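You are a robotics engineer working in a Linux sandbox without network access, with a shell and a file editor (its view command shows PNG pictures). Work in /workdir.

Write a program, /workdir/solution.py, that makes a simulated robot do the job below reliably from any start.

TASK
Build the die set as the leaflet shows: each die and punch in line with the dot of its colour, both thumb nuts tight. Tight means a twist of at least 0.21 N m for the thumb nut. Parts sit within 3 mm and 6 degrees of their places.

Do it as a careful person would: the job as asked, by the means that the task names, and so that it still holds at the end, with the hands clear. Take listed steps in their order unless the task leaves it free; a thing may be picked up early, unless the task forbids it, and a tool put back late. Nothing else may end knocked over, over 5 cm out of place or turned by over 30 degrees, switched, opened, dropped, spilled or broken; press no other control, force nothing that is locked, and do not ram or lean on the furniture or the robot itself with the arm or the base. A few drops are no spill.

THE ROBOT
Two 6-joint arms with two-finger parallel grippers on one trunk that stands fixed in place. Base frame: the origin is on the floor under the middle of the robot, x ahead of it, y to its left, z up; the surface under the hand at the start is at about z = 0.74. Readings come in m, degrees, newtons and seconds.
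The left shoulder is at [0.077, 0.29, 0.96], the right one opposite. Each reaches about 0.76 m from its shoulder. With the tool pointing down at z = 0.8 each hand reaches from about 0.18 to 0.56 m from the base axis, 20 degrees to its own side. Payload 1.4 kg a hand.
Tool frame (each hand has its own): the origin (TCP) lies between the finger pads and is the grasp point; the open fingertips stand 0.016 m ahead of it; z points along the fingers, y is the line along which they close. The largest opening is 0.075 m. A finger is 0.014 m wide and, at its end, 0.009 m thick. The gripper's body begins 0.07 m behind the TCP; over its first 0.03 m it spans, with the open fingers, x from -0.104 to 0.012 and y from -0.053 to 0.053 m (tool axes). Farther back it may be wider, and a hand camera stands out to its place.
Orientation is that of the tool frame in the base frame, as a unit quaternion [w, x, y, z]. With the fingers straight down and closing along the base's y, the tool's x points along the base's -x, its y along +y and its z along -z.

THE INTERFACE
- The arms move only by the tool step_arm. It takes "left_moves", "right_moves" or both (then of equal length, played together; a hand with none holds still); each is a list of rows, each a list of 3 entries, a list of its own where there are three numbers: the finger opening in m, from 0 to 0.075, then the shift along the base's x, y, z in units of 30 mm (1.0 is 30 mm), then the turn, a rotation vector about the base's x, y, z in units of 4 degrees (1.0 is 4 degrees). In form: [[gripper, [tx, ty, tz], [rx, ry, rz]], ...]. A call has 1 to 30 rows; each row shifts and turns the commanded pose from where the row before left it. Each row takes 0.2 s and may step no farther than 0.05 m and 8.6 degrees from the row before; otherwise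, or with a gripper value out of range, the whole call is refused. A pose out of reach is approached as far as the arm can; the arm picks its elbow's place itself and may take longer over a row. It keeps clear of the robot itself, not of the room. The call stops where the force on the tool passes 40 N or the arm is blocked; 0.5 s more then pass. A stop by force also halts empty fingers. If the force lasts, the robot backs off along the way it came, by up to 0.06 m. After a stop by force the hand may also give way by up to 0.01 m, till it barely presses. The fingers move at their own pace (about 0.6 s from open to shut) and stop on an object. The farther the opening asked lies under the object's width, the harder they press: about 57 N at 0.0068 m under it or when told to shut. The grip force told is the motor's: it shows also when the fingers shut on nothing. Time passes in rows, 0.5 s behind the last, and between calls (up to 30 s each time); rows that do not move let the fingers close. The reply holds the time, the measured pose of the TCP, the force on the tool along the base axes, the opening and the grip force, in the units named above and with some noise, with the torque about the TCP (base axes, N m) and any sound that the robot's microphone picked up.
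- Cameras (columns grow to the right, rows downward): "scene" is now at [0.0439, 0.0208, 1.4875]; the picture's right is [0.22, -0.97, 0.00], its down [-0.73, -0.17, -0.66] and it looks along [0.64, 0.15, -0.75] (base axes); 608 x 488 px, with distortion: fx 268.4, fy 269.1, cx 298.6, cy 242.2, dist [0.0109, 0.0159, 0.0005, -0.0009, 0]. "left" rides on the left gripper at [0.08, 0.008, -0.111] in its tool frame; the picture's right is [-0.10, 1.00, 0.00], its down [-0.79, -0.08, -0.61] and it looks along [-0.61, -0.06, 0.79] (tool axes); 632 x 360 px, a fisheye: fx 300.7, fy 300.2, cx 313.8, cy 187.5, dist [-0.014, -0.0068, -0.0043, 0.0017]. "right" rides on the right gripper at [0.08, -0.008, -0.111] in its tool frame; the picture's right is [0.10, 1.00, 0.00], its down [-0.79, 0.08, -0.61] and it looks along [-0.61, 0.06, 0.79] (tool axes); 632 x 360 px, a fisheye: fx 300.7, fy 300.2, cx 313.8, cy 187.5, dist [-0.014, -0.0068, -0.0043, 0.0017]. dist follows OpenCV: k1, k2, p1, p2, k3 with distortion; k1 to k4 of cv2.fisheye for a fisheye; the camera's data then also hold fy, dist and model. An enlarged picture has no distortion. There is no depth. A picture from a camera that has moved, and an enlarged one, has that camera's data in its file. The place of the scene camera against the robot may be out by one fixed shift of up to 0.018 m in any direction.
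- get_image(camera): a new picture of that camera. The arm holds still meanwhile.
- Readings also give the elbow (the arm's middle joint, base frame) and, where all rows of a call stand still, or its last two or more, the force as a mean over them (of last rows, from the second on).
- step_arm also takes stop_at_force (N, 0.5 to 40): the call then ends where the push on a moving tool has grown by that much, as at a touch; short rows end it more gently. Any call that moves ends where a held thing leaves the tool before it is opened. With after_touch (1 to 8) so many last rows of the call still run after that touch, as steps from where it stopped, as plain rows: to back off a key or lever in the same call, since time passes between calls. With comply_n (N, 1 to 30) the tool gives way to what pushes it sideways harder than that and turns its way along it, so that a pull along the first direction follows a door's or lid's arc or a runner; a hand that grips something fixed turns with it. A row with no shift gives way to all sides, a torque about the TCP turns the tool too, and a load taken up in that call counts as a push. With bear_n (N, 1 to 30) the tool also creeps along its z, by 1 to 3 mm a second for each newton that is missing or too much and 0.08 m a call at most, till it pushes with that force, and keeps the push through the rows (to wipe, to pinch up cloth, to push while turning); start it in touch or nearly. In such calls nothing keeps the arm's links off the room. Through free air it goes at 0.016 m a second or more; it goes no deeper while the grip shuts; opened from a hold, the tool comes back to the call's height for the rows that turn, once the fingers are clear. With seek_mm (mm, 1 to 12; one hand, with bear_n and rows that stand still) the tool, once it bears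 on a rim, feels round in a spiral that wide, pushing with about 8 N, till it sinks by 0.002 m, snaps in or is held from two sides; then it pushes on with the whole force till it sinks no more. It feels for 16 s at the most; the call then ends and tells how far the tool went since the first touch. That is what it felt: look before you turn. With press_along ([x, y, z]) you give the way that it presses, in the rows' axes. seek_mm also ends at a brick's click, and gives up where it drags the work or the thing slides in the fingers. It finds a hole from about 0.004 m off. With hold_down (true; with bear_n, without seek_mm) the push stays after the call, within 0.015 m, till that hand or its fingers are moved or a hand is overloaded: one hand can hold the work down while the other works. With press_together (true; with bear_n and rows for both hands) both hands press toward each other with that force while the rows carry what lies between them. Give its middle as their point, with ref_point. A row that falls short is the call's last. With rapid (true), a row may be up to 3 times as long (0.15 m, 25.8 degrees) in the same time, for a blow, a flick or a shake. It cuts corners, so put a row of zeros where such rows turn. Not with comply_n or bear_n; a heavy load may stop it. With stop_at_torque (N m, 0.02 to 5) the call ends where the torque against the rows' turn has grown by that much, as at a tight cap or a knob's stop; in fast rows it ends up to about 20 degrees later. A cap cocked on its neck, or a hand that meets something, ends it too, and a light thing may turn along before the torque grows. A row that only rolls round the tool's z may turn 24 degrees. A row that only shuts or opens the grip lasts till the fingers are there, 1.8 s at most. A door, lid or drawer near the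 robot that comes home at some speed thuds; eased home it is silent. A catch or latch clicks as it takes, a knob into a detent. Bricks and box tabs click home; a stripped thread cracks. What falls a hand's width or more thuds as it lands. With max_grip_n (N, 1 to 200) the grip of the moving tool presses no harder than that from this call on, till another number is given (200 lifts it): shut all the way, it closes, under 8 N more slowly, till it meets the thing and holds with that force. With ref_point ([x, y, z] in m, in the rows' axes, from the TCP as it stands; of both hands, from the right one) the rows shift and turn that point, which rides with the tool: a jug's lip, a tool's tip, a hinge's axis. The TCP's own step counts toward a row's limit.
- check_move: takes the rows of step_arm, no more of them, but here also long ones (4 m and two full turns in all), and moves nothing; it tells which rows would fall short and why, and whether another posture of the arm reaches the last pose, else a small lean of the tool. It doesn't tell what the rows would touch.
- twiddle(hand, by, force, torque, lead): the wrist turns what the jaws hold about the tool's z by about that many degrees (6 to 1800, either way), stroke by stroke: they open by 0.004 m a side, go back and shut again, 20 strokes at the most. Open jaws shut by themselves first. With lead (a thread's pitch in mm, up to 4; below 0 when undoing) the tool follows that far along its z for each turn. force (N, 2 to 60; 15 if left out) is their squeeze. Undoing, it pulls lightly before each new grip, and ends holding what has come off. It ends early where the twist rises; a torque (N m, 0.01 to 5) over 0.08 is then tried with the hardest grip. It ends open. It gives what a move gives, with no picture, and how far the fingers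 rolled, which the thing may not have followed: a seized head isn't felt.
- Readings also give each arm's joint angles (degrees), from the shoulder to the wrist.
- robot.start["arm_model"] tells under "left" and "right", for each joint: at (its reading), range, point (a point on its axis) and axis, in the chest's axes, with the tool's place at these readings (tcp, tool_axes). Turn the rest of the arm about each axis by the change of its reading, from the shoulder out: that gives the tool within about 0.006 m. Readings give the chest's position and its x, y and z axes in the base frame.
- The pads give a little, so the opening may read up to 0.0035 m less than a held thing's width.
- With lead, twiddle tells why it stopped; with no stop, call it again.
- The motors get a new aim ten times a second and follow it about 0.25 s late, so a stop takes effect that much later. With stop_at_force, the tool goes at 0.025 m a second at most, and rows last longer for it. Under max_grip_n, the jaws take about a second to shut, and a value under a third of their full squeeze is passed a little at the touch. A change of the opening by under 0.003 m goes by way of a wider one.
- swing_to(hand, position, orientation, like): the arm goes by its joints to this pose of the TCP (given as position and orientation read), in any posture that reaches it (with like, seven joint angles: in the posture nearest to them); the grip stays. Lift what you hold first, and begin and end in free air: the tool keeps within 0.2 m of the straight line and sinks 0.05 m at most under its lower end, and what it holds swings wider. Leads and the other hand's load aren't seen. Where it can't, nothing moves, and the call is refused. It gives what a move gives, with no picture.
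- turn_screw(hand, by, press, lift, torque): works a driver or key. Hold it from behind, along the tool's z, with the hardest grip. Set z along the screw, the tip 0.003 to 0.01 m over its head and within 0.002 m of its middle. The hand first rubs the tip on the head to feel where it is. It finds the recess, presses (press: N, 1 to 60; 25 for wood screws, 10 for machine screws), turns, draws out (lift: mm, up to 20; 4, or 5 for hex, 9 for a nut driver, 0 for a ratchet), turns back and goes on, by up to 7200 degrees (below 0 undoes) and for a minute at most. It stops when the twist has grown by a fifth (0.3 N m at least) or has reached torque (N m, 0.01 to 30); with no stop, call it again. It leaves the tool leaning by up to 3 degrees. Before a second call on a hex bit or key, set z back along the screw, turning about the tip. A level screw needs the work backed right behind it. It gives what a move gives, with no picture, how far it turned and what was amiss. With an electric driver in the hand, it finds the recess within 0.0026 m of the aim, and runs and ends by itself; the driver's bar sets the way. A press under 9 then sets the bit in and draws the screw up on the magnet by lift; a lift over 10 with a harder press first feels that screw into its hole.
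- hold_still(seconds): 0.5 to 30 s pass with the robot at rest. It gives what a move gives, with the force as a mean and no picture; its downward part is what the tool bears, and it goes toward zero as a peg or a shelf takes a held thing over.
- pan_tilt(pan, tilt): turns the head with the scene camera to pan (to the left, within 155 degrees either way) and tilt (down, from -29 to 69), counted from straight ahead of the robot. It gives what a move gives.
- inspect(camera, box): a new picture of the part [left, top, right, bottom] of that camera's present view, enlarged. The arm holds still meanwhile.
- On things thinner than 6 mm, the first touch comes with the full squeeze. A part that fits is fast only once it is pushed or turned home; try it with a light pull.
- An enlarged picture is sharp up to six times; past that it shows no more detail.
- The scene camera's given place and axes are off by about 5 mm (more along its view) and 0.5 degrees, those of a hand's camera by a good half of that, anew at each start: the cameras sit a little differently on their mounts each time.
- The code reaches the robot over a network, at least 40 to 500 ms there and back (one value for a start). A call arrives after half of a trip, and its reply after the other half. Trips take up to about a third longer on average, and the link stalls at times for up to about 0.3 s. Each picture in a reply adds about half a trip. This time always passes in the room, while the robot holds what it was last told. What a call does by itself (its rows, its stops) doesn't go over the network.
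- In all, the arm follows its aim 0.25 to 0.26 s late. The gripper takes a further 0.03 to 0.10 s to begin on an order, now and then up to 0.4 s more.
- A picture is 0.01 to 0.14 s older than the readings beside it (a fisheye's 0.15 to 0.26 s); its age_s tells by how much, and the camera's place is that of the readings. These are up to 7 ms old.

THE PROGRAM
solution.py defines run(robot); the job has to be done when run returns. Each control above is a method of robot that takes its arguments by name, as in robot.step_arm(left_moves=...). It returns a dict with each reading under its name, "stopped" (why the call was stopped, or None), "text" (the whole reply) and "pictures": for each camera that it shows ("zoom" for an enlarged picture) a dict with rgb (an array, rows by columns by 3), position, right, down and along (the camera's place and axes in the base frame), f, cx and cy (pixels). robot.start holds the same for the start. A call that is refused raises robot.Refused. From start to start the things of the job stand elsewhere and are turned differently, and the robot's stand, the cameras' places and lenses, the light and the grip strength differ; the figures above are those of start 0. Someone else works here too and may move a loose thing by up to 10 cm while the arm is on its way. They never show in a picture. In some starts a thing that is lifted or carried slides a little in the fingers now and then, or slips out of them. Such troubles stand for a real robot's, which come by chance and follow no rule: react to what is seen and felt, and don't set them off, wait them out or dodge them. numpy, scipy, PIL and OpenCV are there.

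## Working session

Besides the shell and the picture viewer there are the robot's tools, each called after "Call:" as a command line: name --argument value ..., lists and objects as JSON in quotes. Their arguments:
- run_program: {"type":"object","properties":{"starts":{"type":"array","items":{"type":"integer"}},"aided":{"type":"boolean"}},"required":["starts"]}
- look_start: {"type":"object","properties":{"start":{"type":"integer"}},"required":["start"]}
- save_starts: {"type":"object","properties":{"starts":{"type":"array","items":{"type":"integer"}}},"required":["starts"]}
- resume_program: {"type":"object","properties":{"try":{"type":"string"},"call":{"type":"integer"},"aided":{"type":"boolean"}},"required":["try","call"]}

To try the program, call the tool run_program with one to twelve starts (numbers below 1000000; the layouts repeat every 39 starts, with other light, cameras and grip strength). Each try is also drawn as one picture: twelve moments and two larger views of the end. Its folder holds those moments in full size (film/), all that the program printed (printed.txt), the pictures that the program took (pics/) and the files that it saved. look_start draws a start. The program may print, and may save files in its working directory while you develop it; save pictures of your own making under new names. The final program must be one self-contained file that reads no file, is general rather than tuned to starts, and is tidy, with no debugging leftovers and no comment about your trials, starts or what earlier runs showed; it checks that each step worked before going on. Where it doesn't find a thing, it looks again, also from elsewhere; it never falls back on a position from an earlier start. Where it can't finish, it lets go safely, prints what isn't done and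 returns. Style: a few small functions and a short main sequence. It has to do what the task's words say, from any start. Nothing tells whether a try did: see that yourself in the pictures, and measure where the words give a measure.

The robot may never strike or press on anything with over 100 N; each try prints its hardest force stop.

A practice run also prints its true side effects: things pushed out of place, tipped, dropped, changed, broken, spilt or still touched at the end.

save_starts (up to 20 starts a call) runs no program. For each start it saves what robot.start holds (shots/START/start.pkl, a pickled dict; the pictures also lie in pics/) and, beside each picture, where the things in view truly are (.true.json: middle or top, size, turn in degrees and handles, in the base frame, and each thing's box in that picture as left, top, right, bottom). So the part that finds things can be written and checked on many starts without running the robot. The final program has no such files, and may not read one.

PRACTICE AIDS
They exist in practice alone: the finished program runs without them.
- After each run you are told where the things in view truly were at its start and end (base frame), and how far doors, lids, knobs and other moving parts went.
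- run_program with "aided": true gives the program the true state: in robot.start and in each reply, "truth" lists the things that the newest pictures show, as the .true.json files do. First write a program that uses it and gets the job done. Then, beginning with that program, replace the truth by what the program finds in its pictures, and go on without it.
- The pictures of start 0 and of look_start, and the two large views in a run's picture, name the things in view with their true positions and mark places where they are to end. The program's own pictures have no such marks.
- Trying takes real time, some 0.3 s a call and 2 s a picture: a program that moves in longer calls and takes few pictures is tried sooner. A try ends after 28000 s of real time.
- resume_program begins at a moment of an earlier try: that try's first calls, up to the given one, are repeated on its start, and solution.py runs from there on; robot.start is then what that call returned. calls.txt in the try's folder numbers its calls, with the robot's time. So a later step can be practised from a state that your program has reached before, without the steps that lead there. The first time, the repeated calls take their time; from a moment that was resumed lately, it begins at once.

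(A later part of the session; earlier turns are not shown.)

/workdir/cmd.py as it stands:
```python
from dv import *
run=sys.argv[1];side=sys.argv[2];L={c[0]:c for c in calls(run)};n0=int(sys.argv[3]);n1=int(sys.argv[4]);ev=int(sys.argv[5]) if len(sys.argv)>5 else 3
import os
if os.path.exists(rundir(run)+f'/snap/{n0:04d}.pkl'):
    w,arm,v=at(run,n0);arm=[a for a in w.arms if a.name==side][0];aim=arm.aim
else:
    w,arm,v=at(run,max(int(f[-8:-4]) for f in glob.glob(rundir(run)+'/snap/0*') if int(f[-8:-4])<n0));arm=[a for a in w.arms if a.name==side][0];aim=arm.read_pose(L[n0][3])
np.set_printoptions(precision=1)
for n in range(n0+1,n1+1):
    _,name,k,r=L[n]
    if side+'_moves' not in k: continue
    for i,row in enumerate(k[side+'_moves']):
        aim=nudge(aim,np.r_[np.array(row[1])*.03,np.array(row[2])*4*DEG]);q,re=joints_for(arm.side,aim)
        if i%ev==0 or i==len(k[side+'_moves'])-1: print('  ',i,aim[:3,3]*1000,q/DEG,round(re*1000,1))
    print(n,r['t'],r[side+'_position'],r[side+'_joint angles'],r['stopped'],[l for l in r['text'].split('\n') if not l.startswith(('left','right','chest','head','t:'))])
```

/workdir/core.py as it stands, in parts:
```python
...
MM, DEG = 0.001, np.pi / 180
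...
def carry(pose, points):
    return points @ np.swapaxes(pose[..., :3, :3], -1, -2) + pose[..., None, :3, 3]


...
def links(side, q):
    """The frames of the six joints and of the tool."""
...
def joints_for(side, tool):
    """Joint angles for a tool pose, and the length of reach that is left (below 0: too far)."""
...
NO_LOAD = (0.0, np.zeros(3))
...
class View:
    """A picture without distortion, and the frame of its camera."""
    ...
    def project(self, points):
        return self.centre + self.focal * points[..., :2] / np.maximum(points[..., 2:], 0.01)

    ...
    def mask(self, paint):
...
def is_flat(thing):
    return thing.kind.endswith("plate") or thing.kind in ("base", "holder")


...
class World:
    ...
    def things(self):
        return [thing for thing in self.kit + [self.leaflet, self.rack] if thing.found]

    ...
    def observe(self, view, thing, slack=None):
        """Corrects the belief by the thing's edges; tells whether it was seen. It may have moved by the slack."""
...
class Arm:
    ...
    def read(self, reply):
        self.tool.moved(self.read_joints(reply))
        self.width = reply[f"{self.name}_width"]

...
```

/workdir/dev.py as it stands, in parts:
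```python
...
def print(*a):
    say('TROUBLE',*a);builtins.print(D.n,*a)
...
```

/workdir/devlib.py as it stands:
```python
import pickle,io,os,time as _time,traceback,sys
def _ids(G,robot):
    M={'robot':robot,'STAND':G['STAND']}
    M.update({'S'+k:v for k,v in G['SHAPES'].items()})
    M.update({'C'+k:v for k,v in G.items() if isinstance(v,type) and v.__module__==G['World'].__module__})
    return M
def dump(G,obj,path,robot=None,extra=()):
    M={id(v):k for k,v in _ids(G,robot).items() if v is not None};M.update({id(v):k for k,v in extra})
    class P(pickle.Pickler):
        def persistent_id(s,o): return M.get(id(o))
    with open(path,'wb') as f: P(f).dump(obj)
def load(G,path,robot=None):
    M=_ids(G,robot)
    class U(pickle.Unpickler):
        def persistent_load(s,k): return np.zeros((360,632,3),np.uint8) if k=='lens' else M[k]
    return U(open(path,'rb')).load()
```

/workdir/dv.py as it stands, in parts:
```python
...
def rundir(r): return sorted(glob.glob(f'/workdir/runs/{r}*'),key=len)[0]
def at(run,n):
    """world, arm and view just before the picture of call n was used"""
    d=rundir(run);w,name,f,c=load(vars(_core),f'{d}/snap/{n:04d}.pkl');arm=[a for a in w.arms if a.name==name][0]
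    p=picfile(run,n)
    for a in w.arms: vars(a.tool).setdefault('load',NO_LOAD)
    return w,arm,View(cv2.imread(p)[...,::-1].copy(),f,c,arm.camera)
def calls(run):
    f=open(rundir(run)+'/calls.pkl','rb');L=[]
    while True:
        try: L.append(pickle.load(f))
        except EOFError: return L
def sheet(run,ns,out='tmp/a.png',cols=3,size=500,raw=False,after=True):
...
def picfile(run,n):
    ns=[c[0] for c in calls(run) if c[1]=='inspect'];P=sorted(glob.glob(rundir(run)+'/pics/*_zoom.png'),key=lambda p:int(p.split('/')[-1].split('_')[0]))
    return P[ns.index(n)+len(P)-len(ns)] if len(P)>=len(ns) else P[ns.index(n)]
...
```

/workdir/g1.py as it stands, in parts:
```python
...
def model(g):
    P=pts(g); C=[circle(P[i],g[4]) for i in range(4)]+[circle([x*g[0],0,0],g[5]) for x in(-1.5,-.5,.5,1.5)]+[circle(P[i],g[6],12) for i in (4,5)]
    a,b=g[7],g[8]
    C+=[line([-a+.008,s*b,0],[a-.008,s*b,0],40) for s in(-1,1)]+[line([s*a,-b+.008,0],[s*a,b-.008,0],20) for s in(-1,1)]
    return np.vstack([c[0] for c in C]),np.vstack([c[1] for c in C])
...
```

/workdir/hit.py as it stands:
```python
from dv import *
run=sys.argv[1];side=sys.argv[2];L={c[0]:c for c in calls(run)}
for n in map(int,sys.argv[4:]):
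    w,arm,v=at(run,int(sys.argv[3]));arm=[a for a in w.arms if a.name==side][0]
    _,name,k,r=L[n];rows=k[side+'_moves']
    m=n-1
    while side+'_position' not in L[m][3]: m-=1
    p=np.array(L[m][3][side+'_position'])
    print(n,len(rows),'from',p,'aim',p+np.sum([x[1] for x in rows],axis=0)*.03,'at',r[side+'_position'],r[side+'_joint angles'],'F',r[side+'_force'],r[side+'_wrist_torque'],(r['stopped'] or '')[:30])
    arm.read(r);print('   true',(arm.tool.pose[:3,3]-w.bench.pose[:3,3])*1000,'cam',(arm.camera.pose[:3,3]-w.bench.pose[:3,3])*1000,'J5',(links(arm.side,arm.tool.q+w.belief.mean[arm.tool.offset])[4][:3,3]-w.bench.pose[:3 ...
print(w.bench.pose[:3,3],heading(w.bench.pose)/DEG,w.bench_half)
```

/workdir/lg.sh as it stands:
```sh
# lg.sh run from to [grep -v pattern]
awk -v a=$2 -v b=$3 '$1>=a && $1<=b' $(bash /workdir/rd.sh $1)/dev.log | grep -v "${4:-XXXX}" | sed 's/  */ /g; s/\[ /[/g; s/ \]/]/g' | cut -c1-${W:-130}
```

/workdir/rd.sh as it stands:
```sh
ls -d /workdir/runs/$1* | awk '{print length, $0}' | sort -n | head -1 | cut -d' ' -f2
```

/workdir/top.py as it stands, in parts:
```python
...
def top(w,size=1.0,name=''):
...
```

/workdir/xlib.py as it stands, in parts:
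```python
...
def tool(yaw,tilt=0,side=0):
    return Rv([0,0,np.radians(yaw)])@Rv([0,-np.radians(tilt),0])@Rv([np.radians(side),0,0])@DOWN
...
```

View /workdir/tmp/a.png

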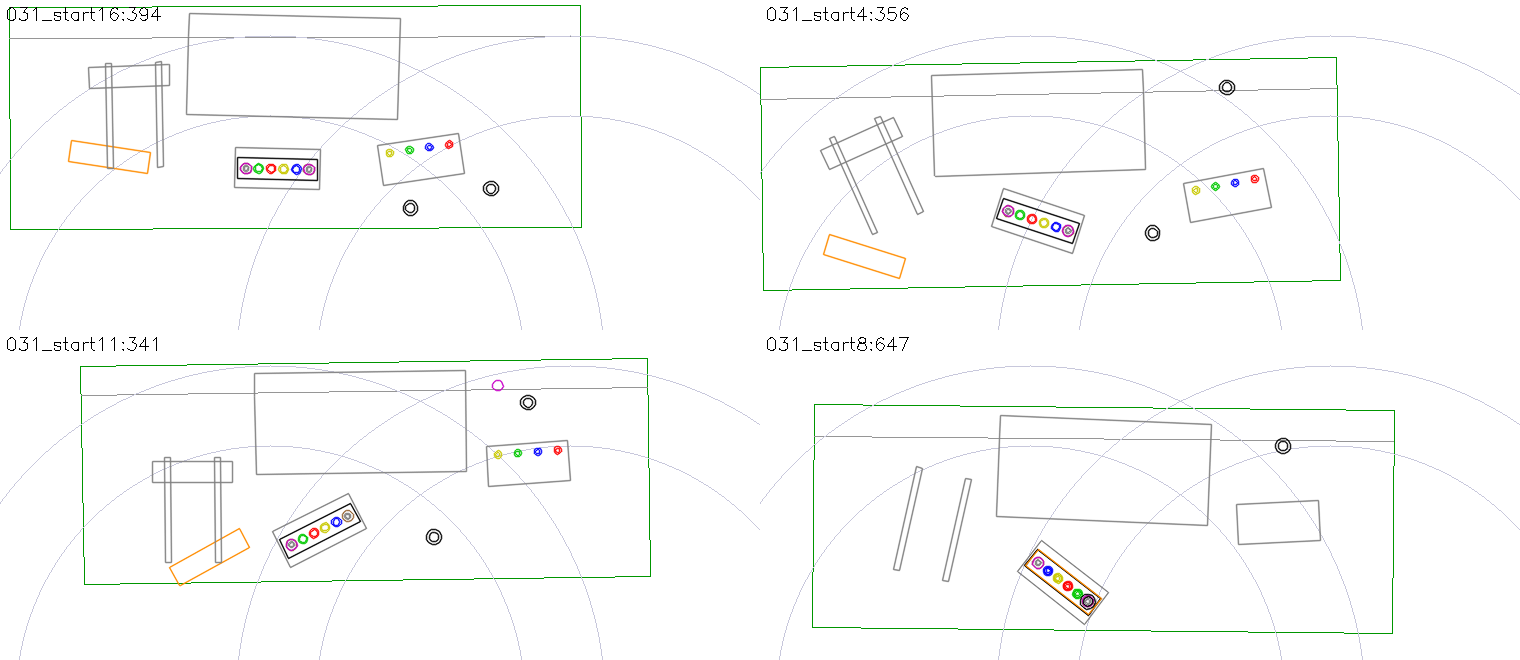

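```bash
cd /workdir && W=120 bash lg.sh 031_start8 120 131 "silver\|orange\|stripper"; python hit.py 031_start8 right 129 128 130 133 137 2>&1 | sed 's/np.float64//g'; python - <<'E'
from dv import *
sheet('031_start8',[n for n in range(120,136) if glob.glob(rundir('031_start8')+f'/snap/{n:04d}.pkl')],cols=4,size=400)
E
```

```text
 120 209.3 see green die 0.81 d [-0.2 0.2 0. 0.1 -0.2 -0.] sd[0.3 0.2 0.5] f377
 120 209.3 result green die [0.1 0.3 -0.] L0.2
 120 209.3 CHECKPOINT 120
 120 209.3 plan cost 16.1 6.8s
 120 209.3 PICK blue die right tilt 29 roll 12 [-4.8 -3.8 35.4]
 121 221.6 travel left [-85. -10. 110. 80. 90. 0.] miss [-0.5 0.4 -0. -0.3 -0.4 -0.3]
 122 229.1 travel right [21.8 32.3 100.3 15.2 90.1 23.8] miss [0.2 -0.1 0.1 -0.2 0.4 0.3]
 123 229.1 see blue die 0.79 d [0.1 -2.1 0.2 0.2 0.1 0.1] sd[0.4 0.2 0.8] f817
 124 231.6 travel right [21.6 41.9 92.2 13.8 90.2 23.8] miss [0.2 0.1 -0.4 0.1 0.5 0.2]
 125 231.6 see blue die 0.83 d [-0.1 -0.9 -0.5 0.1 0. -0.] sd[0.3 0.2 0.6] f825
 126 233.4 slide 14.4 miss [-7.2 -3.6 -12. -1. 2.2 -0.2] F [-5.3, -2.5, 4.8]
 127 233.4 see blue die 0.87 d [0.3 1. 0. -0. 0.1 -0.] sd[0.3 0.2 0.5] f816
 128 235.4 slide 7.9 miss [3.5 1.4 3.1 0.2 -0.7 -0.1] F [-1.5, -1.2, -3.2]
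 129 236.5 slide 4.9 miss [2.2 1.6 2.1 0.3 -0.5 0.1] F [-0.3, 0.1, -1.7]
 130 237.7 slide 3.4 miss [2.4 1.4 2.3 0.3 -0.5 -0.1] F [-2.2, -0.7, -0.1]
 131 238.9 slide 3.6 miss [2.2 1.2 2. 0.2 -0.5 0.] F [-1.5, -1.4, -1.5]
Traceback (most recent call last):
  File "/workdir/hit.py", line 4, in <module>
    w,arm,v=at(run,int(sys.argv[3]));arm=[a for a in w.arms if a.name==side][0]
            ~~^^^^^^^^^^^^^^^^^^^^^^
  File "/workdir/dv.py", line 39, in at
    d=rundir(run);w,name,f,c=load(vars(_core),f'{d}/snap/{n:04d}.pkl');arm=[a for a in w.arms if a.name==name][0]
                             ~~~~^^^^^^^^^^^^^^^^^^^^^^^^^^^^^^^^^^^^^
  File "<string>", line 16, in load
FileNotFoundError: [Errno 2] No such file or directory: '/workdir/runs/031_start8/snap/0129.pkl'
```

View /workdir/tmp/a.png

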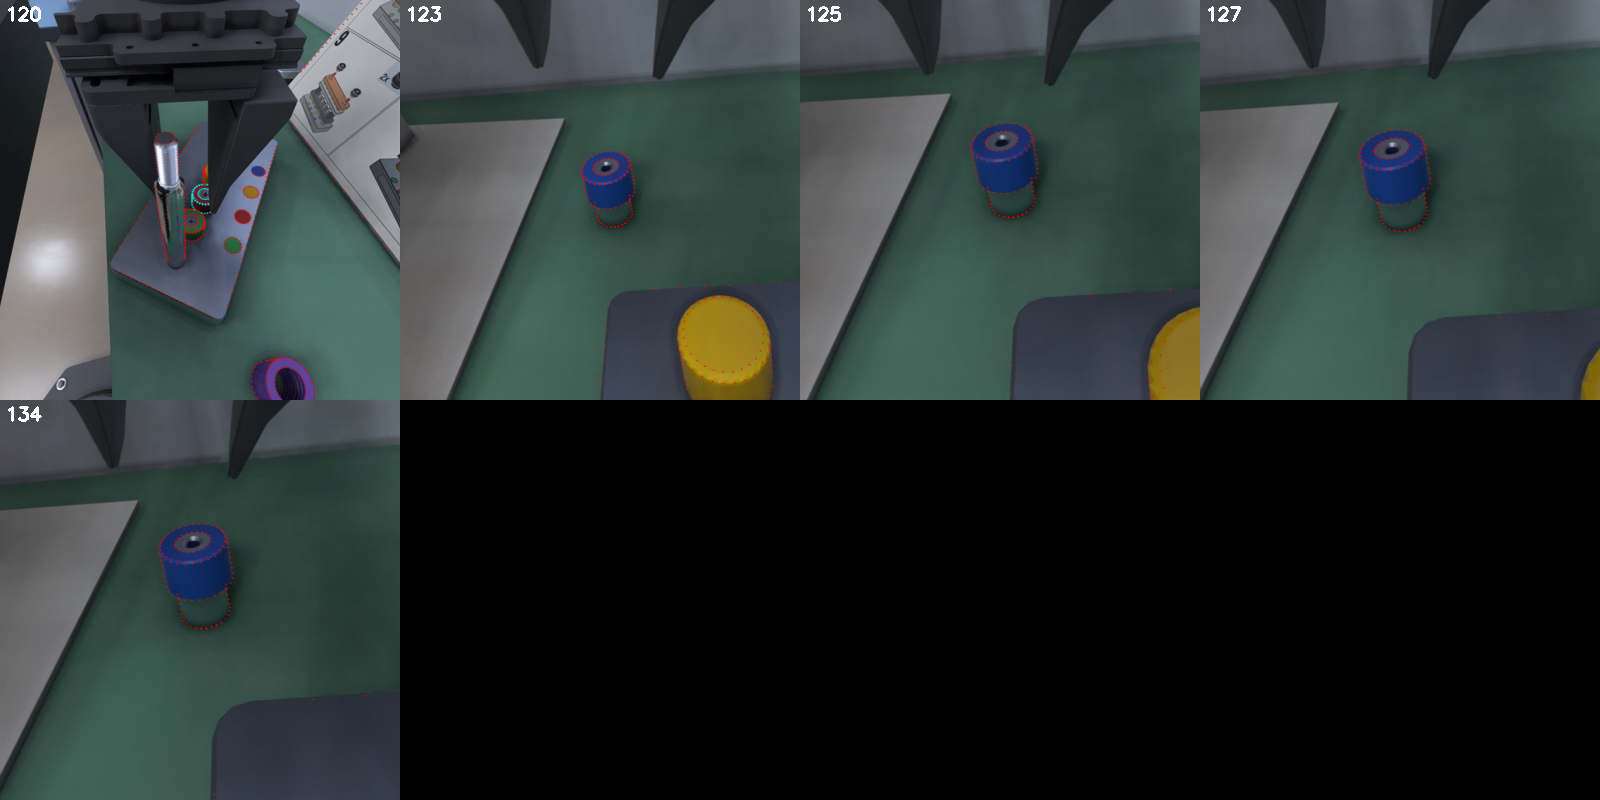

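```bash
cd /workdir && python hit.py 031_start8 right 127 126 128 130 133 137 2>&1 | sed 's/np.float64//g; s/J5.*J4 \[[^]]*\]//'; cat > tmp/a.py <<'E'
from dv import *
run='031_start8';L={c[0]:c for c in calls(run)}
w,arm,v=at(run,127);np.set_printoptions(precision=1)
for n in (126,133,137):
    arm.read(L[n][3])
    for t in w.things():
        if t.kind=='punch' and t.paint=='yellow':
            print(n,'head in tool frame',carry(inv(arm.tool.pose)@t.pose,np.array([[0,0,.061]]))*1000,'axis',(inv(arm.tool.pose)@t.pose)[:3,2]*100)
    print('holder corners',carry(inv(arm.tool.pose)@w.holder.pose,np.array([[x,y,.058] for x in(-.082,.082) for y in(-.04,.04)]))*1000)
    print('sill',(inv(w.bench.pose)@links(arm.side,arm.tool.q+w.belief.mean[arm.tool.offset])[4])[:3,3]*1000)
E
python tmp/a.py
```

```text
126 3 from [ 0.524 -0.098  0.803] aim [ 0.517 -0.1    0.782] at [0.5316, -0.0942, 0.7995] [21.6, 42.5, 0.0, 93.3, 9.8, 90.0, 23.6] F [-5.3, -2.5, 4.8] [0.02, 0.0, 0.07] 
   true [ 114.075 -249.347   61.423] cam [ -11.638 -276.981  108.44 ]  [((2.5), 'bench leaflet#0'), ((5.4), 'sill'), ((13.5), 'blue die#0')]
128 3 from [ 0.532 -0.094  0.799] aim [ 0.536 -0.091  0.828] at [0.5205, -0.0987, 0.7971] [21.7, 42.4, 0.0, 92.7, 14.0, 90.3, 23.7] F [-1.5, -1.2, -3.2] [0.02, -0.07, 0.06] 
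   true [ 103.128 -253.381   58.217] cam [ -19.977 -279.685  112.356]  [((5.5), 'bench leaflet#0'), ((6.0), 'sill'), ((12.8), 'blue die#0')]
130 2 from [ 0.523 -0.099  0.799] aim [ 0.52  -0.096  0.793] at [0.5224, -0.0977, 0.7987] [21.7, 42.3, 0.0, 92.6, 13.6, 90.1, 23.4] F [-2.2, -0.7, -0.1] [-0.03, 0.05, -0.03] 
   true [ 105.005 -252.515   59.533] cam [ -18.427 -279.533  112.565]  [((4.9), 'bench leaflet#0'), ((5.6), 'sill'), ((13.6), 'blue die#0')]
133 5 from [ 0.523 -0.098  0.799] aim [ 0.512 -0.101  0.752] at [0.5342, -0.0918, 0.7946] [21.8, 43.3, 0.0, 93.6, 7.9, 90.1, 23.8] F [-7.8, -3.0, 5.7] [0.0, -0.06, 0.04] 
   true [ 116.526 -246.806   56.478] cam [  -9.776 -274.725  101.713]  [((0.5), 'bench leaflet#0'), ((5.5), 'sill'), ((9.1), 'blue die#0')]
137 3 from [ 0.534 -0.091  0.79 ] aim [ 0.527 -0.096  0.782] at [0.5345, -0.0927, 0.7898] [21.6, 44.0, 0.0, 93.6, 7.5, 89.9, 23.6] F [-8.7, -2.8, 6.1] [0.13, -0.35, -0.03] 
   true [ 116.997 -248.162   51.61 ] cam [  -9.162 -276.026   97.274]  [((1.4), 'bench leaflet#0'), ((4.4), 'sill'), ((5.2), 'blue die#0')]
[0.42  0.154 0.74 ] -0.3176023994635024 [0.223 0.58 ]
126 head in tool frame [[ 78.8 -33.  -66.9]] axis [-52.3  22.3 -82.3]
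holder corners [[  51.4 -173.4  -75.5]
 [ 118.9 -173.9 -118.3]
 [  71.9  -13.6  -45. ]
 [ 139.5  -14.1  -87.9]]
sill [  63.4 -288.4  222.9]
133 head in tool frame [[ 77.2 -33.9 -74. ]] axis [-53.3  22.8 -81.5]
holder corners [[  49.5 -174.2  -83.1]
 [ 116.5 -174.5 -126.8]
 [  70.6  -14.6  -51.9]
 [ 137.6  -14.9  -95.6]]
sill [  63.9 -286.8  217.1]
137 head in tool frame [[ 74.9 -32.2 -77.6]] axis [-53.   22.7 -81.7]
holder corners [[  47.5 -172.6  -86.7]
 [ 114.6 -172.9 -130.1]
 [  68.2  -12.9  -55.6]
 [ 135.4  -13.2  -99.1]]
sill [  64.8 -287.8  212.5]
```

```bash
cd /workdir && cat src/40_vision* | sed -n 1,244p
```

```text
# ---------------------------------------------------------------- fitting shapes to pictures

BENCH_RGB, UNPAINTED = np.array([85, 125, 110]), (200, 0, 140)
PAINTS = {  # ranges of hue, saturation and brightness, with the bench balanced to BENCH_RGB
    "bench": ((140, 180), (0.2, 0.45), (0.15, 1)),
    "green": ((105, 148), (0.27, 1), (0.15, 1)),
    "red": ((-25, 11), (0.28, 1), (0.15, 1)),
    "yellow": ((36, 65), (0.3, 1), (0.3, 1)),
    "blue": ((205, 238), (0.42, 1), (0.2, 1)),
    "purple": ((243, 300), (0.25, 1), (0.08, 1)),
    "orange": ((10, 33), (0.6, 1), (0.25, 1)),
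    "bronze": ((12, 95), (0.25, 1), (0.05, 1)),
    "black": ((180, 300), (0, 0.6), (0, 0.45)),
    "silver": ((185, 300), (0, 0.45), (0.25, 1)),
}
Fit = namedtuple("Fit", "score pose information pull")
NO_FIT = Fit(0.0, None, None, None)


def camera_pose(picture):
    sides = np.array([picture["right"], picture["down"], picture["along"]]).T
    return make_pose(picture["position"], Rotation.from_matrix(sides))


def hidden(points, eye, bodies):
    """Which points cannot be seen from the eye; each body is given by its planes."""
    planes = np.array(bodies)
    at_eye = planes[..., :3] @ eye + planes[..., 3] + 0.3 * MM
    slope = np.tensordot(points - eye, planes[..., :3], (1, 2))
    crossing = -at_eye / np.where(slope == 0, 1e-12, slope)
    enters = np.where(slope < 0, crossing, 0).max(2)
    leaves = np.where(slope < 0, 1, crossing).min(2)
    return (enters < np.minimum(leaves, 1)).any(1)


def window_mean(images, numbers, pixels, reach):
    """The mean of the windows round these pixels, each cut from its own half-size image."""
    total = np.zeros((2 * reach + 1, 2 * reach + 1), np.float32)
    for number, (u, v) in zip(numbers, (pixels / 2 - reach).round().astype(int).tolist()):
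        top, left = max(-v, 0), max(-u, 0)
        window = images[number][v + top:max(v + len(total), 0), u + left:max(u + len(total), 0)]
        total[top:top + window.shape[0], left:left + window.shape[1]] += window
    return total / len(pixels)


class View:
    """A picture without distortion, and the frame of its camera."""

    def __init__(self, rgb, focal, centre, camera):
        self.rgb, self.focal, self.centre, self.camera = rgb, focal, np.array(centre), camera
        self.size, self.masks = np.array(rgb.shape[1::-1]), {}
        self.image = cv2.GaussianBlur(255 * (rgb.astype(np.float32) / 255) ** 0.75, (0, 0), 0.7)

    def project(self, points):
        return self.centre + self.focal * points[..., :2] / np.maximum(points[..., 2:], 0.01)

    def on_level(self, pixels, z):
        """Where the rays through these pixels meet the height z."""
        pose = self.camera.pose
        rays = np.c_[(pixels - self.centre) / self.focal, np.ones(len(pixels))] @ pose[:3, :3].T
        return pose[:3, 3] + rays * (z - pose[Z, 3]) / rays[:, 2:]

    def shows(self, points, bodies):
        pixels = self.project(points)
        return ((pixels > 3) & (pixels < self.size - 4)).all(1) & ~hidden(points, np.zeros(3), bodies)

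    @cached_property
    def hsv(self):
        smooth = cv2.GaussianBlur(self.rgb.astype(np.float32) / 255, (0, 0), 0.8)
        hue, saturation, value = cv2.split(cv2.cvtColor(smooth, cv2.COLOR_RGB2HSV))
        bench = (np.abs(hue - 160) < 22) & (np.abs(saturation - 0.32) < 0.12) & (value > 0.2)
        if bench.mean() > 0.03:
            gain = BENCH_RGB / 255 / np.median(smooth[bench][::7], axis=0)
            smooth *= gain / gain.mean() * np.clip(gain.mean(), 0.7, 1.3)
        return cv2.split(cv2.cvtColor(np.minimum(smooth, 1), cv2.COLOR_RGB2HSV))

    def mask(self, paint):
        if paint not in self.masks:
            ((low, high), saturations, values), (hue, saturation, value) = PAINTS[paint], self.hsv
            fits = ((hue >= low) & (hue <= high)) | (hue >= low + 360)
            if saturations[0] == 0:
                fits |= saturation < 0.14
            for channel, (least, most) in ((saturation, saturations), (value, values)):
                fits &= (channel >= least) & (channel <= most)
            self.masks[paint] = fits.astype(np.uint8)
        return self.masks[paint]

    def share(self, paint, points):
        """The share of these points, or of each set of them, that is seen on that paint."""
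        pixels = np.clip(self.project(points).round().astype(int), 0, self.size - 1)
        return self.mask(paint)[pixels[..., 1], pixels[..., 0]].mean(-1)

    @cached_property
    def ridges(self):
        """At half size and for eight directions, how near each pixel is to an edge across it."""
        small = cv2.resize(self.image, None, fx=0.5, fy=0.5, interpolation=cv2.INTER_AREA)
        dx, dy = (cv2.Sobel(small, cv2.CV_32F, *order) / 8 for order in ((1, 0), (0, 1)))
        across = [norm(dx * float(np.cos(a)) + dy * float(np.sin(a)), axis=2) for a in np.arange(8) * np.pi / 8]
        maps = []
        for k in range(8):
            strength = np.maximum(across[k] - across[k - 4], 0)
            near = cv2.GaussianBlur(cv2.dilate(strength / (strength + 6), np.ones((3, 3))), (0, 0), 1)
            maps.append(near - 0.7 * cv2.blur(near, (21, 21)))
        return maps

    def edges_near(self, pixels, normals, reach):
        """For each pixel, the place and strength of the likeliest edge along its normal."""
        steps = np.arange(-reach - 1, reach + 1.1, 0.5)
        probes = pixels[:, None] + steps[:, None] * normals[:, None]
        tangents = normals[:, None, ::-1] * [1, -1]
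        profile = sum(cv2.remap(self.image, (probes + aside * tangents).astype(np.float32), None, cv2.INTER_LINEAR,
                                borderMode=cv2.BORDER_REPLICATE) for aside in (-1, 0, 1)) / 3
        slope, steps = norm(profile[:, 2:] - profile[:, :-2], axis=2), steps[2:-2]
        before, here, after = slope[:, :-2], slope[:, 1:-1], slope[:, 2:]
        worth = np.sqrt(here) * (here >= before) * (here >= after) * np.exp(-0.7 * (steps / reach) ** 2)
        best = np.arange(len(pixels)), worth.argmax(1)
        bend = np.minimum(before[best] - 2 * here[best] + after[best], -1e-6)
        offsets = steps[best[1]] + np.clip(0.25 * (before[best] - after[best]) / bend, -0.5, 0.5)
        return pixels + offsets[:, None] * normals, here[best] * (worth[best] > 0)


def as_view(picture, camera):
    return View(picture["rgb"], picture["f"], (picture["cx"], picture["cy"]), camera)


class Fitter:
    """Fits a shape to a view. Poses are in the camera's frame: the guess, nudged by root @ whims."""
    EDGE_SLACK, SHARP = 0.15 * MM, 3.0

    def __init__(self, view, shape, paint, guess, doubt, bodies):
        self.view, self.shape, self.paint, self.guess, self.bodies = view, shape, paint, guess, bodies
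        spreads, ways = np.linalg.eigh(doubt)
        self.root = ways * np.sqrt(np.maximum(spreads, 0))
        self.choose_edges(np.zeros(6))

    def pose(self, whims):
        return nudge(self.guess, self.root @ whims)

    def visible(self, pose, points):
        bevels = np.array([0, 0, 0, 0.5 * MM * bool(self.shape.profiles)])
        own = [solid.planes @ inv(pose) + bevels for solid in self.shape.solids]
        return self.view.shows(carry(pose, points), self.bodies + own)

    def choose_edges(self, whims):
        pose = self.pose(whims)
        points, tangents, numbers = self.shape.outline(inv(pose)[:3, 3])
        shown = self.visible(pose, points)
        self.points, self.tangents = points[shown], tangents[shown]
        self.members = numbers[shown, None] == np.unique(numbers[shown])
        return len(self.points) >= 12

    def linearise(self, whims):
        """The edge points' pixels and normals, and how far a twist moves them along these."""
        pose = self.pose(whims)
        points = carry(pose, self.points)
        pixels = self.view.project(points)
        along = self.view.project(points + 0.1 * MM * self.tangents @ pose[:3, :3].T) - pixels
        normals = along[:, ::-1] * [1, -1] / (norm(along, axis=1, keepdims=True) + 1e-12)
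        depth = points[:, 2:]
        push = self.view.focal / depth * np.c_[normals, -(normals * points[:, :2]).sum(1, keepdims=True) / depth]
        return pixels, normals, np.c_[push, np.cross(points - pose[:3, 3], push)]

    def solve(self, whims, targets, trust, scale):
        """Robust steps that draw the edge points to their targets; each edge may be a little off as a whole."""
        slack = 0.15 + self.EDGE_SLACK * self.view.focal / self.guess[Z, 3]
        share = self.members @ np.minimum(1, 10 / self.members.sum(0))
        unknowns = np.r_[whims, np.zeros(self.members.shape[1])]
        for step in range(4):
            pixels, normals, jacobian = self.linearise(unknowns[:6])
            design = np.c_[jacobian @ self.root, slack * self.members]
            misses = ((targets - pixels) * normals).sum(1) - design[:, 6:] @ unknowns[6:]
            weights = trust * share / (1 + (misses / (scale * (2 if step == 0 else 1))) ** 2) / scale ** 2
            normal = design.T @ (design * weights[:, None]) + np.eye(len(unknowns))
            change = np.linalg.solve(normal, design.T @ (weights * misses) - unknowns)
            unknowns, misses = unknowns + change, misses - design @ change
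        full = np.c_[jacobian, design[:, 6:]]
        inner = full.T @ (full * weights[:, None])
        information = inner[:6, :6] - inner[:6, 6:] @ np.linalg.solve(normal[6:, 6:], inner[6:, :6])
        seen = np.c_[jacobian, design[:, 6:]].T @ (weights * (misses + design @ unknowns))
        pull = seen[:6] - inner[:6, 6:] @ np.linalg.solve(normal[6:, 6:], seen[6:])
        return unknowns, misses, information, pull

    def refine(self, whims, reach, paint_wanted):
        noise = 0.3 + 0.04 * MM * self.view.focal / self.guess[Z, 3]
        for step, span in enumerate(np.geomspace(reach, 2 + 2 * noise, 5)):
            if step in (0, 3) and not self.choose_edges(whims):
                return NO_FIT
            targets, strengths = self.view.edges_near(*self.linearise(whims)[:2], span)
            trust = strengths ** 2 / (strengths ** 2 + (1.5 * self.SHARP) ** 2)
            scale = noise if step == 4 else max(noise, span / 4)
            unknowns, misses, information, pull = self.solve(whims, targets, trust, scale)
            whims = unknowns[:6]
        held, pose = (strengths > self.SHARP) & (np.abs(misses) < 1.6 * noise), self.pose(whims)
        score = held.mean() - 0.004 * whims @ whims - 0.02 * np.mean(unknowns[6:] ** 2)
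        return Fit(score * min(1.0, self.paint_share(pose) / paint_wanted), pose, information, pull)

    def painted(self, pose):
        return self.shape.painted[self.visible(pose, self.shape.painted) & bool(self.paint)]

    def paint_share(self, pose):
        points = self.painted(pose)
        return self.view.share(self.paint, carry(pose, points)) if len(points) else 1.0

    def votes(self, whims, reach, painted):
        """How well the outline matches for each shift of it, in steps of two pixels."""
        pixels, normals, _ = self.linearise(whims)
        ways = np.round(np.arctan2(normals[:, 1], normals[:, 0]) * 8 / np.pi).astype(int) % 8
        votes = window_mean(self.view.ridges, ways, pixels, reach)
        if len(painted):
            spots = self.view.project(carry(self.pose(whims), painted))
            votes += 0.4 * window_mean([self.view.mask(self.paint)[::2, ::2]], [0] * len(spots), spots, reach)
        return pixels, votes

    def starts(self, slides, count):
        """The likeliest poses when the guess may be far off; slides maps whims to the shift in the picture."""
        reach = int(min(1.7 * norm(slides, 2), 90)) + 2
        steps = np.moveaxis(np.mgrid[-reach:reach + 1, -reach:reach + 1][::-1], 0, -1) * 2.0
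        penalty = 0.006 * (steps @ inv(slides @ slides.T + 4 * np.eye(2)) * steps).sum(2)
        unslide = np.eye(6) - np.linalg.pinv(slides) @ slides
        found, painted = [], self.painted(self.guess)
        for whims in np.r_[np.zeros((1, 6)), np.random.default_rng(0).normal(size=(count, 6)) * 1.2] @ unslide:
            pixels, votes = self.votes(whims, reach, painted)
            votes = votes - penalty - 0.003 * whims @ whims
            best = np.unravel_index(votes.argmax(), votes.shape)
            found.append((votes[best], whims + np.linalg.pinv(slides) @ steps[best], pixels + steps[best]))
        found.sort(key=lambda entry: -entry[0])
        return [self.solve(whims, targets, 1.0, 3.0)[0][:6] for _, whims, targets in found[:1 + min(count // 8, 2)]]

    def run(self, paint_wanted=0.5):
        """The best fit; it scores less where a smaller share than is wanted shows the paint."""
        if len(self.points) < 12:
            return NO_FIT
        _, normals, jacobian = self.linearise(np.zeros(6))
        moves = jacobian @ self.root
        spread = np.sqrt((moves ** 2).sum(1).mean())
        starts = [np.zeros(6)]
        if spread > 2:
            slides = np.linalg.solve(normals.T @ normals + 0.1 * np.eye(2), normals.T @ moves)
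            warp = np.sqrt(((moves - normals @ slides) ** 2).sum(1).mean())
            starts = self.starts(slides, int(min(warp ** 2, 50)))
        fits = [self.refine(whims, np.clip(3 + 2 * spread, 4, 7), paint_wanted) for whims in starts]
        return max(fits, key=lambda fit: fit.score)
```

```bash
cd /workdir && cat > tmp/a.py <<'E'
from dv import *
np.set_printoptions(precision=1)
for s in (0,4,8,11,16):
    run=f'031_start{s}';ns=sorted(int(f[-8:-4]) for f in glob.glob(rundir(run)+'/snap/0*'))
    L=[c[0] for c in calls(run) if c[1]=='inspect'];P=sorted(glob.glob(rundir(run)+'/pics/*_zoom.png'),key=lambda p:int(p.split('/')[-1].split('_')[0]))
    pts={1:[],-1:[]}
    for n in ns[4::3]:
        w,name,f,c=load(vars(__import__('core')),f'{rundir(run)}/snap/{n:04d}.pkl');arm=[a for a in w.arms if a.name==name][0]
        v=View(cv2.imread(P[L.index(n)+len(P)-len(L)])[...,::-1].copy(),f,c,arm.camera)
        if not sum(w.observe(v,t) for t in w.things() if is_flat(t)): continue
        T=inv(v.camera.pose)@w.bench.pose;m=v.mask('bench')
        for sg in (1,-1):
          for y in np.arange(-540,541,30):
            xs=sg*np.arange(190,240,.5);Q=carry(T,np.c_[xs,0*xs+y,0*xs]*MM)
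            if (Q[:,2]<.02).any(): continue
            u=v.project(Q).round().astype(int)
            if (u<0).any() or (u>=v.size).any(): continue
            g=m[u[:,1],u[:,0]]>0
            if g[:10].all() and not g[-10:].any() and (np.diff(g*1)!=0).sum()==1: pts[sg].append((y,xs[g.sum()],arm.side))
    for sg in (1,-1):
        p=np.array(pts[sg])
        if len(p)>5: print(s,sg,len(p),w.bench_half*1000,[(int(y),round(np.median(p[abs(p[:,0]-y)<70,1]),1)) for y in range(-450,451,150) if (abs(p[:,0]-y)<70).sum()>2])
E
python tmp/a.py 2>&1 | sed 's/np.float64//g'
```

```text
0 1 39 [226.7 586.5] [(-450, (218.0)), (-300, (218.0))]
0 -1 288 [226.7 586.5] [(-300, (-214.0)), (-150, (-215.5)), (0, (-216.0)), (150, (-216.0)), (300, (-217.5)), (450, (-218.5))]
4 1 30 [222.3 576.3] [(-450, (215.5)), (450, (216.0))]
4 -1 71 [222.3 576.3] [(-450, (-217.0)), (-300, (-214.5)), (-150, (-214.5)), (0, (-214.5)), (150, (-214.5)), (450, (-215.5))]
8 1 89 [222.9 579.5] [(-450, (214.0)), (-300, (216.0)), (-150, (215.0)), (300, (213.0)), (450, (212.5))]
8 -1 180 [222.9 579.5] [(-150, (-215.0)), (0, (-215.5)), (150, (-216.0)), (300, (-216.5)), (450, (-218.5))]
11 1 60 [218.2 566.7] [(-450, (214.2)), (-300, (215.5)), (300, (216.5)), (450, (214.5))]
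11 -1 210 [218.2 566.7] [(-450, (-217.0)), (-300, (-215.5)), (-150, (-215.0)), (0, (-215.0)), (150, (-215.0)), (300, (-214.5)), (450, (-217.2))]
16 1 41 [222.3 571.4] [(-450, (214.5)), (300, (217.2)), (450, (216.5))]
16 -1 105 [222.3 571.4] [(-450, (-216.5)), (-300, (-215.0)), (-150, (-214.5)), (0, (-214.5)), (150, (-213.5)), (300, (-214.0))]
```

```bash
cd /workdir && cat > tmp/a.py <<'E'
from dv import *
np.set_printoptions(precision=2)
def show(run,side,n0,ns):
    L={c[0]:c for c in calls(run)};w,arm,v=at(run,n0);arm=[a for a in w.arms if a.name==side][0]
    for n in ns:
        arm.read(L[n][3]);F=links(arm.side,joints_for(arm.side,arm.tool.pose)[0])[3];B=inv(w.bench.pose)@F
        nx=B[0,:3];m=carry(B,np.array([[-.062,0,.074]]))[0]*1000
        print(run,n,'normal in J4',nx,'dist from motor axis pt (0,0,74)',round(163-carry(B,np.array([[0,0,.074]]))[0,0]*1000,1),'ball',m.round())
show('031_start8','right',127,[126,129,130,131,132,133,135,136,137])
show('031_start4','left',356,[357,358,359,381,382,383,385])
show('031_start11','right',343,[344,356])
show('031_start11','right',378,[377,379,381,383,385,386])
# closest free states
import os
R=[]
for d in sorted(glob.glob('runs/02[2-9]*')+glob.glob('runs/03*')):
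    if not os.path.exists(d+'/calls.pkl'): continue
    for f in sorted(glob.glob(d+'/snap/0*'))[::2]:
        try: w,name,_,_=load(vars(__import__('core')),f)
        except Exception as e: continue
        if w.bench_half is None: continue
        arm=[a for a in w.arms if a.name==name][0];vars(arm.tool).setdefault('load',NO_LOAD)
        B=inv(w.bench.pose)@links(arm.side,joints_for(arm.side,arm.tool.pose)[0])[3];m=carry(B,np.array([[-.062,0,.074]]))[0]*1000
        if m[0]>106 and 190<m[2]<280: R.append((round(160-42-m[0],1),d[5:],f[-8:-4],m[2].round(),B[0,:3]))
for r in sorted(R,key=lambda r:r[0])[:25]: print(r)
E
python tmp/a.py 2>&1 | sed 's/np.float64//g; s/array//g'
```

```text
031_start8 126 normal in J4 [-0.77 -0.37  0.53] dist from motor axis pt (0,0,74) 97.3 ball [ 113. -269.  256.]
031_start8 129 normal in J4 [-0.79 -0.37  0.49] dist from motor axis pt (0,0,74) 98.9 ball [ 113. -269.  255.]
031_start8 130 normal in J4 [-0.79 -0.37  0.49] dist from motor axis pt (0,0,74) 99.1 ball [ 113. -269.  255.]
031_start8 131 normal in J4 [-0.79 -0.37  0.49] dist from motor axis pt (0,0,74) 99.1 ball [ 113. -269.  255.]
031_start8 132 normal in J4 [-0.79 -0.37  0.49] dist from motor axis pt (0,0,74) 99.0 ball [ 113. -269.  255.]
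031_start8 133 normal in J4 [-0.76 -0.37  0.54] dist from motor axis pt (0,0,74) 96.9 ball [ 113. -268.  251.]
031_start8 135 normal in J4 [-0.76 -0.37  0.54] dist from motor axis pt (0,0,74) 96.4 ball [ 113. -268.  249.]
031_start8 136 normal in J4 [-0.76 -0.37  0.54] dist from motor axis pt (0,0,74) 96.2 ball [ 114. -267.  247.]
031_start8 137 normal in J4 [-0.76 -0.37  0.54] dist from motor axis pt (0,0,74) 96.2 ball [ 114. -268.  247.]
031_start4 357 normal in J4 [-0.83 -0.54  0.1 ] dist from motor axis pt (0,0,74) 104.9 ball [110. 371. 251.]
031_start4 358 normal in J4 [-0.84 -0.54  0.07] dist from motor axis pt (0,0,74) 103.8 ball [111. 372. 230.]
031_start4 359 normal in J4 [-0.83 -0.54  0.09] dist from motor axis pt (0,0,74) 112.6 ball [102. 366. 263.]
031_start4 381 normal in J4 [-0.84 -0.54  0.08] dist from motor axis pt (0,0,74) 107.6 ball [107. 365. 269.]
Traceback (most recent call last):
  File "/workdir/tmp/a.py", line 10, in <module>
    show('031_start4','left',356,[357,358,359,381,382,383,385])
    ~~~~^^^^^^^^^^^^^^^^^^^^^^^^^^^^^^^^^^^^^^^^^^^^^^^^^^^^^^^
  File "/workdir/tmp/a.py", line 6, in show
    arm.read(L[n][3]);F=links(arm.side,joints_for(arm.side,arm.tool.pose)[0])[3];B=inv(w.bench.pose)@F
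    ~~~~~~~~^^^^^^^^^
  File "/workdir/core.py", line 1020, in read
    self.tool.moved(self.read_joints(reply))
                    ~~~~~~~~~~~~~~~~^^^^^^^
  File "/workdir/core.py", line 1013, in read_joints
    q = np.delete(reply[f"{self.name}_joint angles"], 2) * DEG
                  ~~~~~^^^^^^^^^^^^^^^^^^^^^^^^^^^^^
KeyError: 'left_joint angles'
```

```bash
cd /workdir && sed -i 's/\[357,358,359,381,382,383,385\]/[383,385]/; s/\[377,379,381,383,385,386\]/[377,379,385,386]/; s/\[126,129,130,131,132,133,135,136,137\]/[]/' tmp/a.py && python tmp/a.py 2>&1 | sed 's/np.float64//g; s/array//g' | cut -c1-140
```

```text
031_start4 383 normal in J4 [-0.84 -0.54  0.05] dist from motor axis pt (0,0,74) 103.8 ball [111. 367. 211.]
031_start4 385 normal in J4 [-0.84 -0.54  0.01] dist from motor axis pt (0,0,74) 104.0 ball [111. 366. 205.]
031_start11 344 normal in J4 [-0.67 -0.05  0.74] dist from motor axis pt (0,0,74) 101.3 ball [ 103. -375.  260.]
031_start11 356 normal in J4 [-0.67 -0.05  0.74] dist from motor axis pt (0,0,74) 100.1 ball [ 104. -375.  258.]
031_start11 377 normal in J4 [-0.63 -0.07  0.77] dist from motor axis pt (0,0,74) 94.9 ball [ 107. -361.  229.]
031_start11 379 normal in J4 [-0.63 -0.07  0.78] dist from motor axis pt (0,0,74) 94.6 ball [ 107. -363.  216.]
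031_start11 385 normal in J4 [-0.62 -0.07  0.78] dist from motor axis pt (0,0,74) 93.2 ball [ 108. -362.  205.]
031_start11 386 normal in J4 [-0.61 -0.07  0.79] dist from motor axis pt (0,0,74) 93.8 ball [ 107. -362.  236.]
((4.8), '031_start8', '0127', (256.0), ([-0.77, -0.37,  0.53]))
((6.2), '031_start8', '0381', (228.0), ([-0.91, -0.37,  0.19]))
((6.7), '031_start4', '0397', (220.0), ([-0.83, -0.55,  0.09]))
((7.4), '031_start8', '0644', (199.0), ([-0.7 , -0.04,  0.72]))
((8.1), '031_start8', '0389', (244.0), ([-0.91, -0.37,  0.19]))
((8.6), '031_start8', '0640', (228.0), ([-0.7 , -0.04,  0.71]))
((9.1), '031_start4', '0409', (242.0), ([-0.81, -0.56,  0.16]))
((10.7), '031_start11', '0380', (216.0), ([-0.63, -0.07,  0.78]))
((10.7), '031_start11', '0387', (236.0), ([-0.61, -0.07,  0.79]))
((11.4), '031_start4', '0382', (268.0), ([-0.84, -0.54,  0.08]))
```

```bash
cd /workdir && cp -r src tmp/src_031
grep -n "joints_for\|rough_joints" src/* *.py | grep -v "^core.py\|^solution.py" | cut -c1-170 | grep "^src\|fake\|dv.py\|cmd.py\|hit.py"; grep -h " slide " runs/031*/dev.log | sed 's/.*miss \[//; s/\].*//' | awk '{print int(sqrt($1*$1+$2*$2+$3*$3))}' | sort -n | uniq -c | tr '\n' ' '; cat > tmp/a.py <<'E'
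from dv import *
import re
M=[]
for f in glob.glob('runs/031*/dev.log'):
    for l in open(f):
        if ' travel ' in l and 'miss' in l:
            a,b=[np.array(x.split(),float)*DEG for x in re.findall(r'\[(.*?)\]',l)];s=1 if 'left' in l else -1
            M.append((norm(links(s,a)[-1][:3,3]-links(s,a-b)[-1][:3,3])*1000,f[5:17],l.split()[0]))
print(np.percentile([m[0] for m in M],[50,90,99]),[(round(m[0]),m[1],m[2]) for m in sorted(M)[-12:]])
E
python tmp/a.py
```

```text
src/10_geometry.py:128:def joints_for(side, tool):
src/30_belief.py:138:    def rough_joints(self, poses):
src/30_belief.py:141:        q, reach = joints_for(self.side, root @ inv(nudge(root, mean[self.slot])) @ poses)
src/30_belief.py:146:        aim = self.rough_joints(pose)[0]
src/30_belief.py:147:        return 2 * aim - self.rough_joints(self.locate(aim, way)[0])[0]
src/60_arm.py:118:        aims[0], lead = joints_for(self.side, self.aim)[0], leads[-1]
src/60_arm.py:135:        ways = np.sign(np.gradient(self.tool.rough_joints(poses)[0], axis=0))
src/60_arm.py:147:        path = self.tool.rough_joints(np.array([nudge(here, twist * share) for share in shares]))[0]
src/60_arm.py:178:        wrists = links(self.side, joints_for(self.side, tools)[0])[3]
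src/60_arm.py:197:        cells = np.clip(joints_for(self.side, poses)[0], *limits)
src/70_plan.py:85:        q, reach = arm.tool.rough_joints(poses)
src/85_nuts.py:39:    reached = norm(arm.tool.rough_joints(tools)[0] - arm.tool.q, axis=1).argmin()
cmd.py:13:        aim=nudge(aim,np.r_[np.array(row[1])*.03,np.array(row[2])*4*DEG]);q,re=joints_for(arm.side,aim)
fake.py:16:            q=np.clip(joints_for(side,s.pose[h])[0],*JOINT_RANGE.T);P=links(side,q)[-1];x,y,z,w=Rotation.from_matrix(P[:3,:3]).as_quat()
    380 0     458 1     150 2      61 3      28 4      10 5       6 6       6 7       2 8       3 9       1 10       1 14       1 15       2 20       1 22       1 23 [ 1.826  4.208 14.375] [(9, '031_start8/d', '422'), (9, '031_start8/d', '149'), (10, '031_start8/d', '147'), (11, '031_start4/d', '389'), (12, '031_start4/d', '396'), (13, '031_start8/d', '511'), (13, '031_start8/d', '142'), (14, '031_start4/d', '394'), (14, '031_start4/d', '361'), (15, '031_start4/d', '376'), (19, '031_start4/d', '291'), (20, '031_start4/d', '381')]
```

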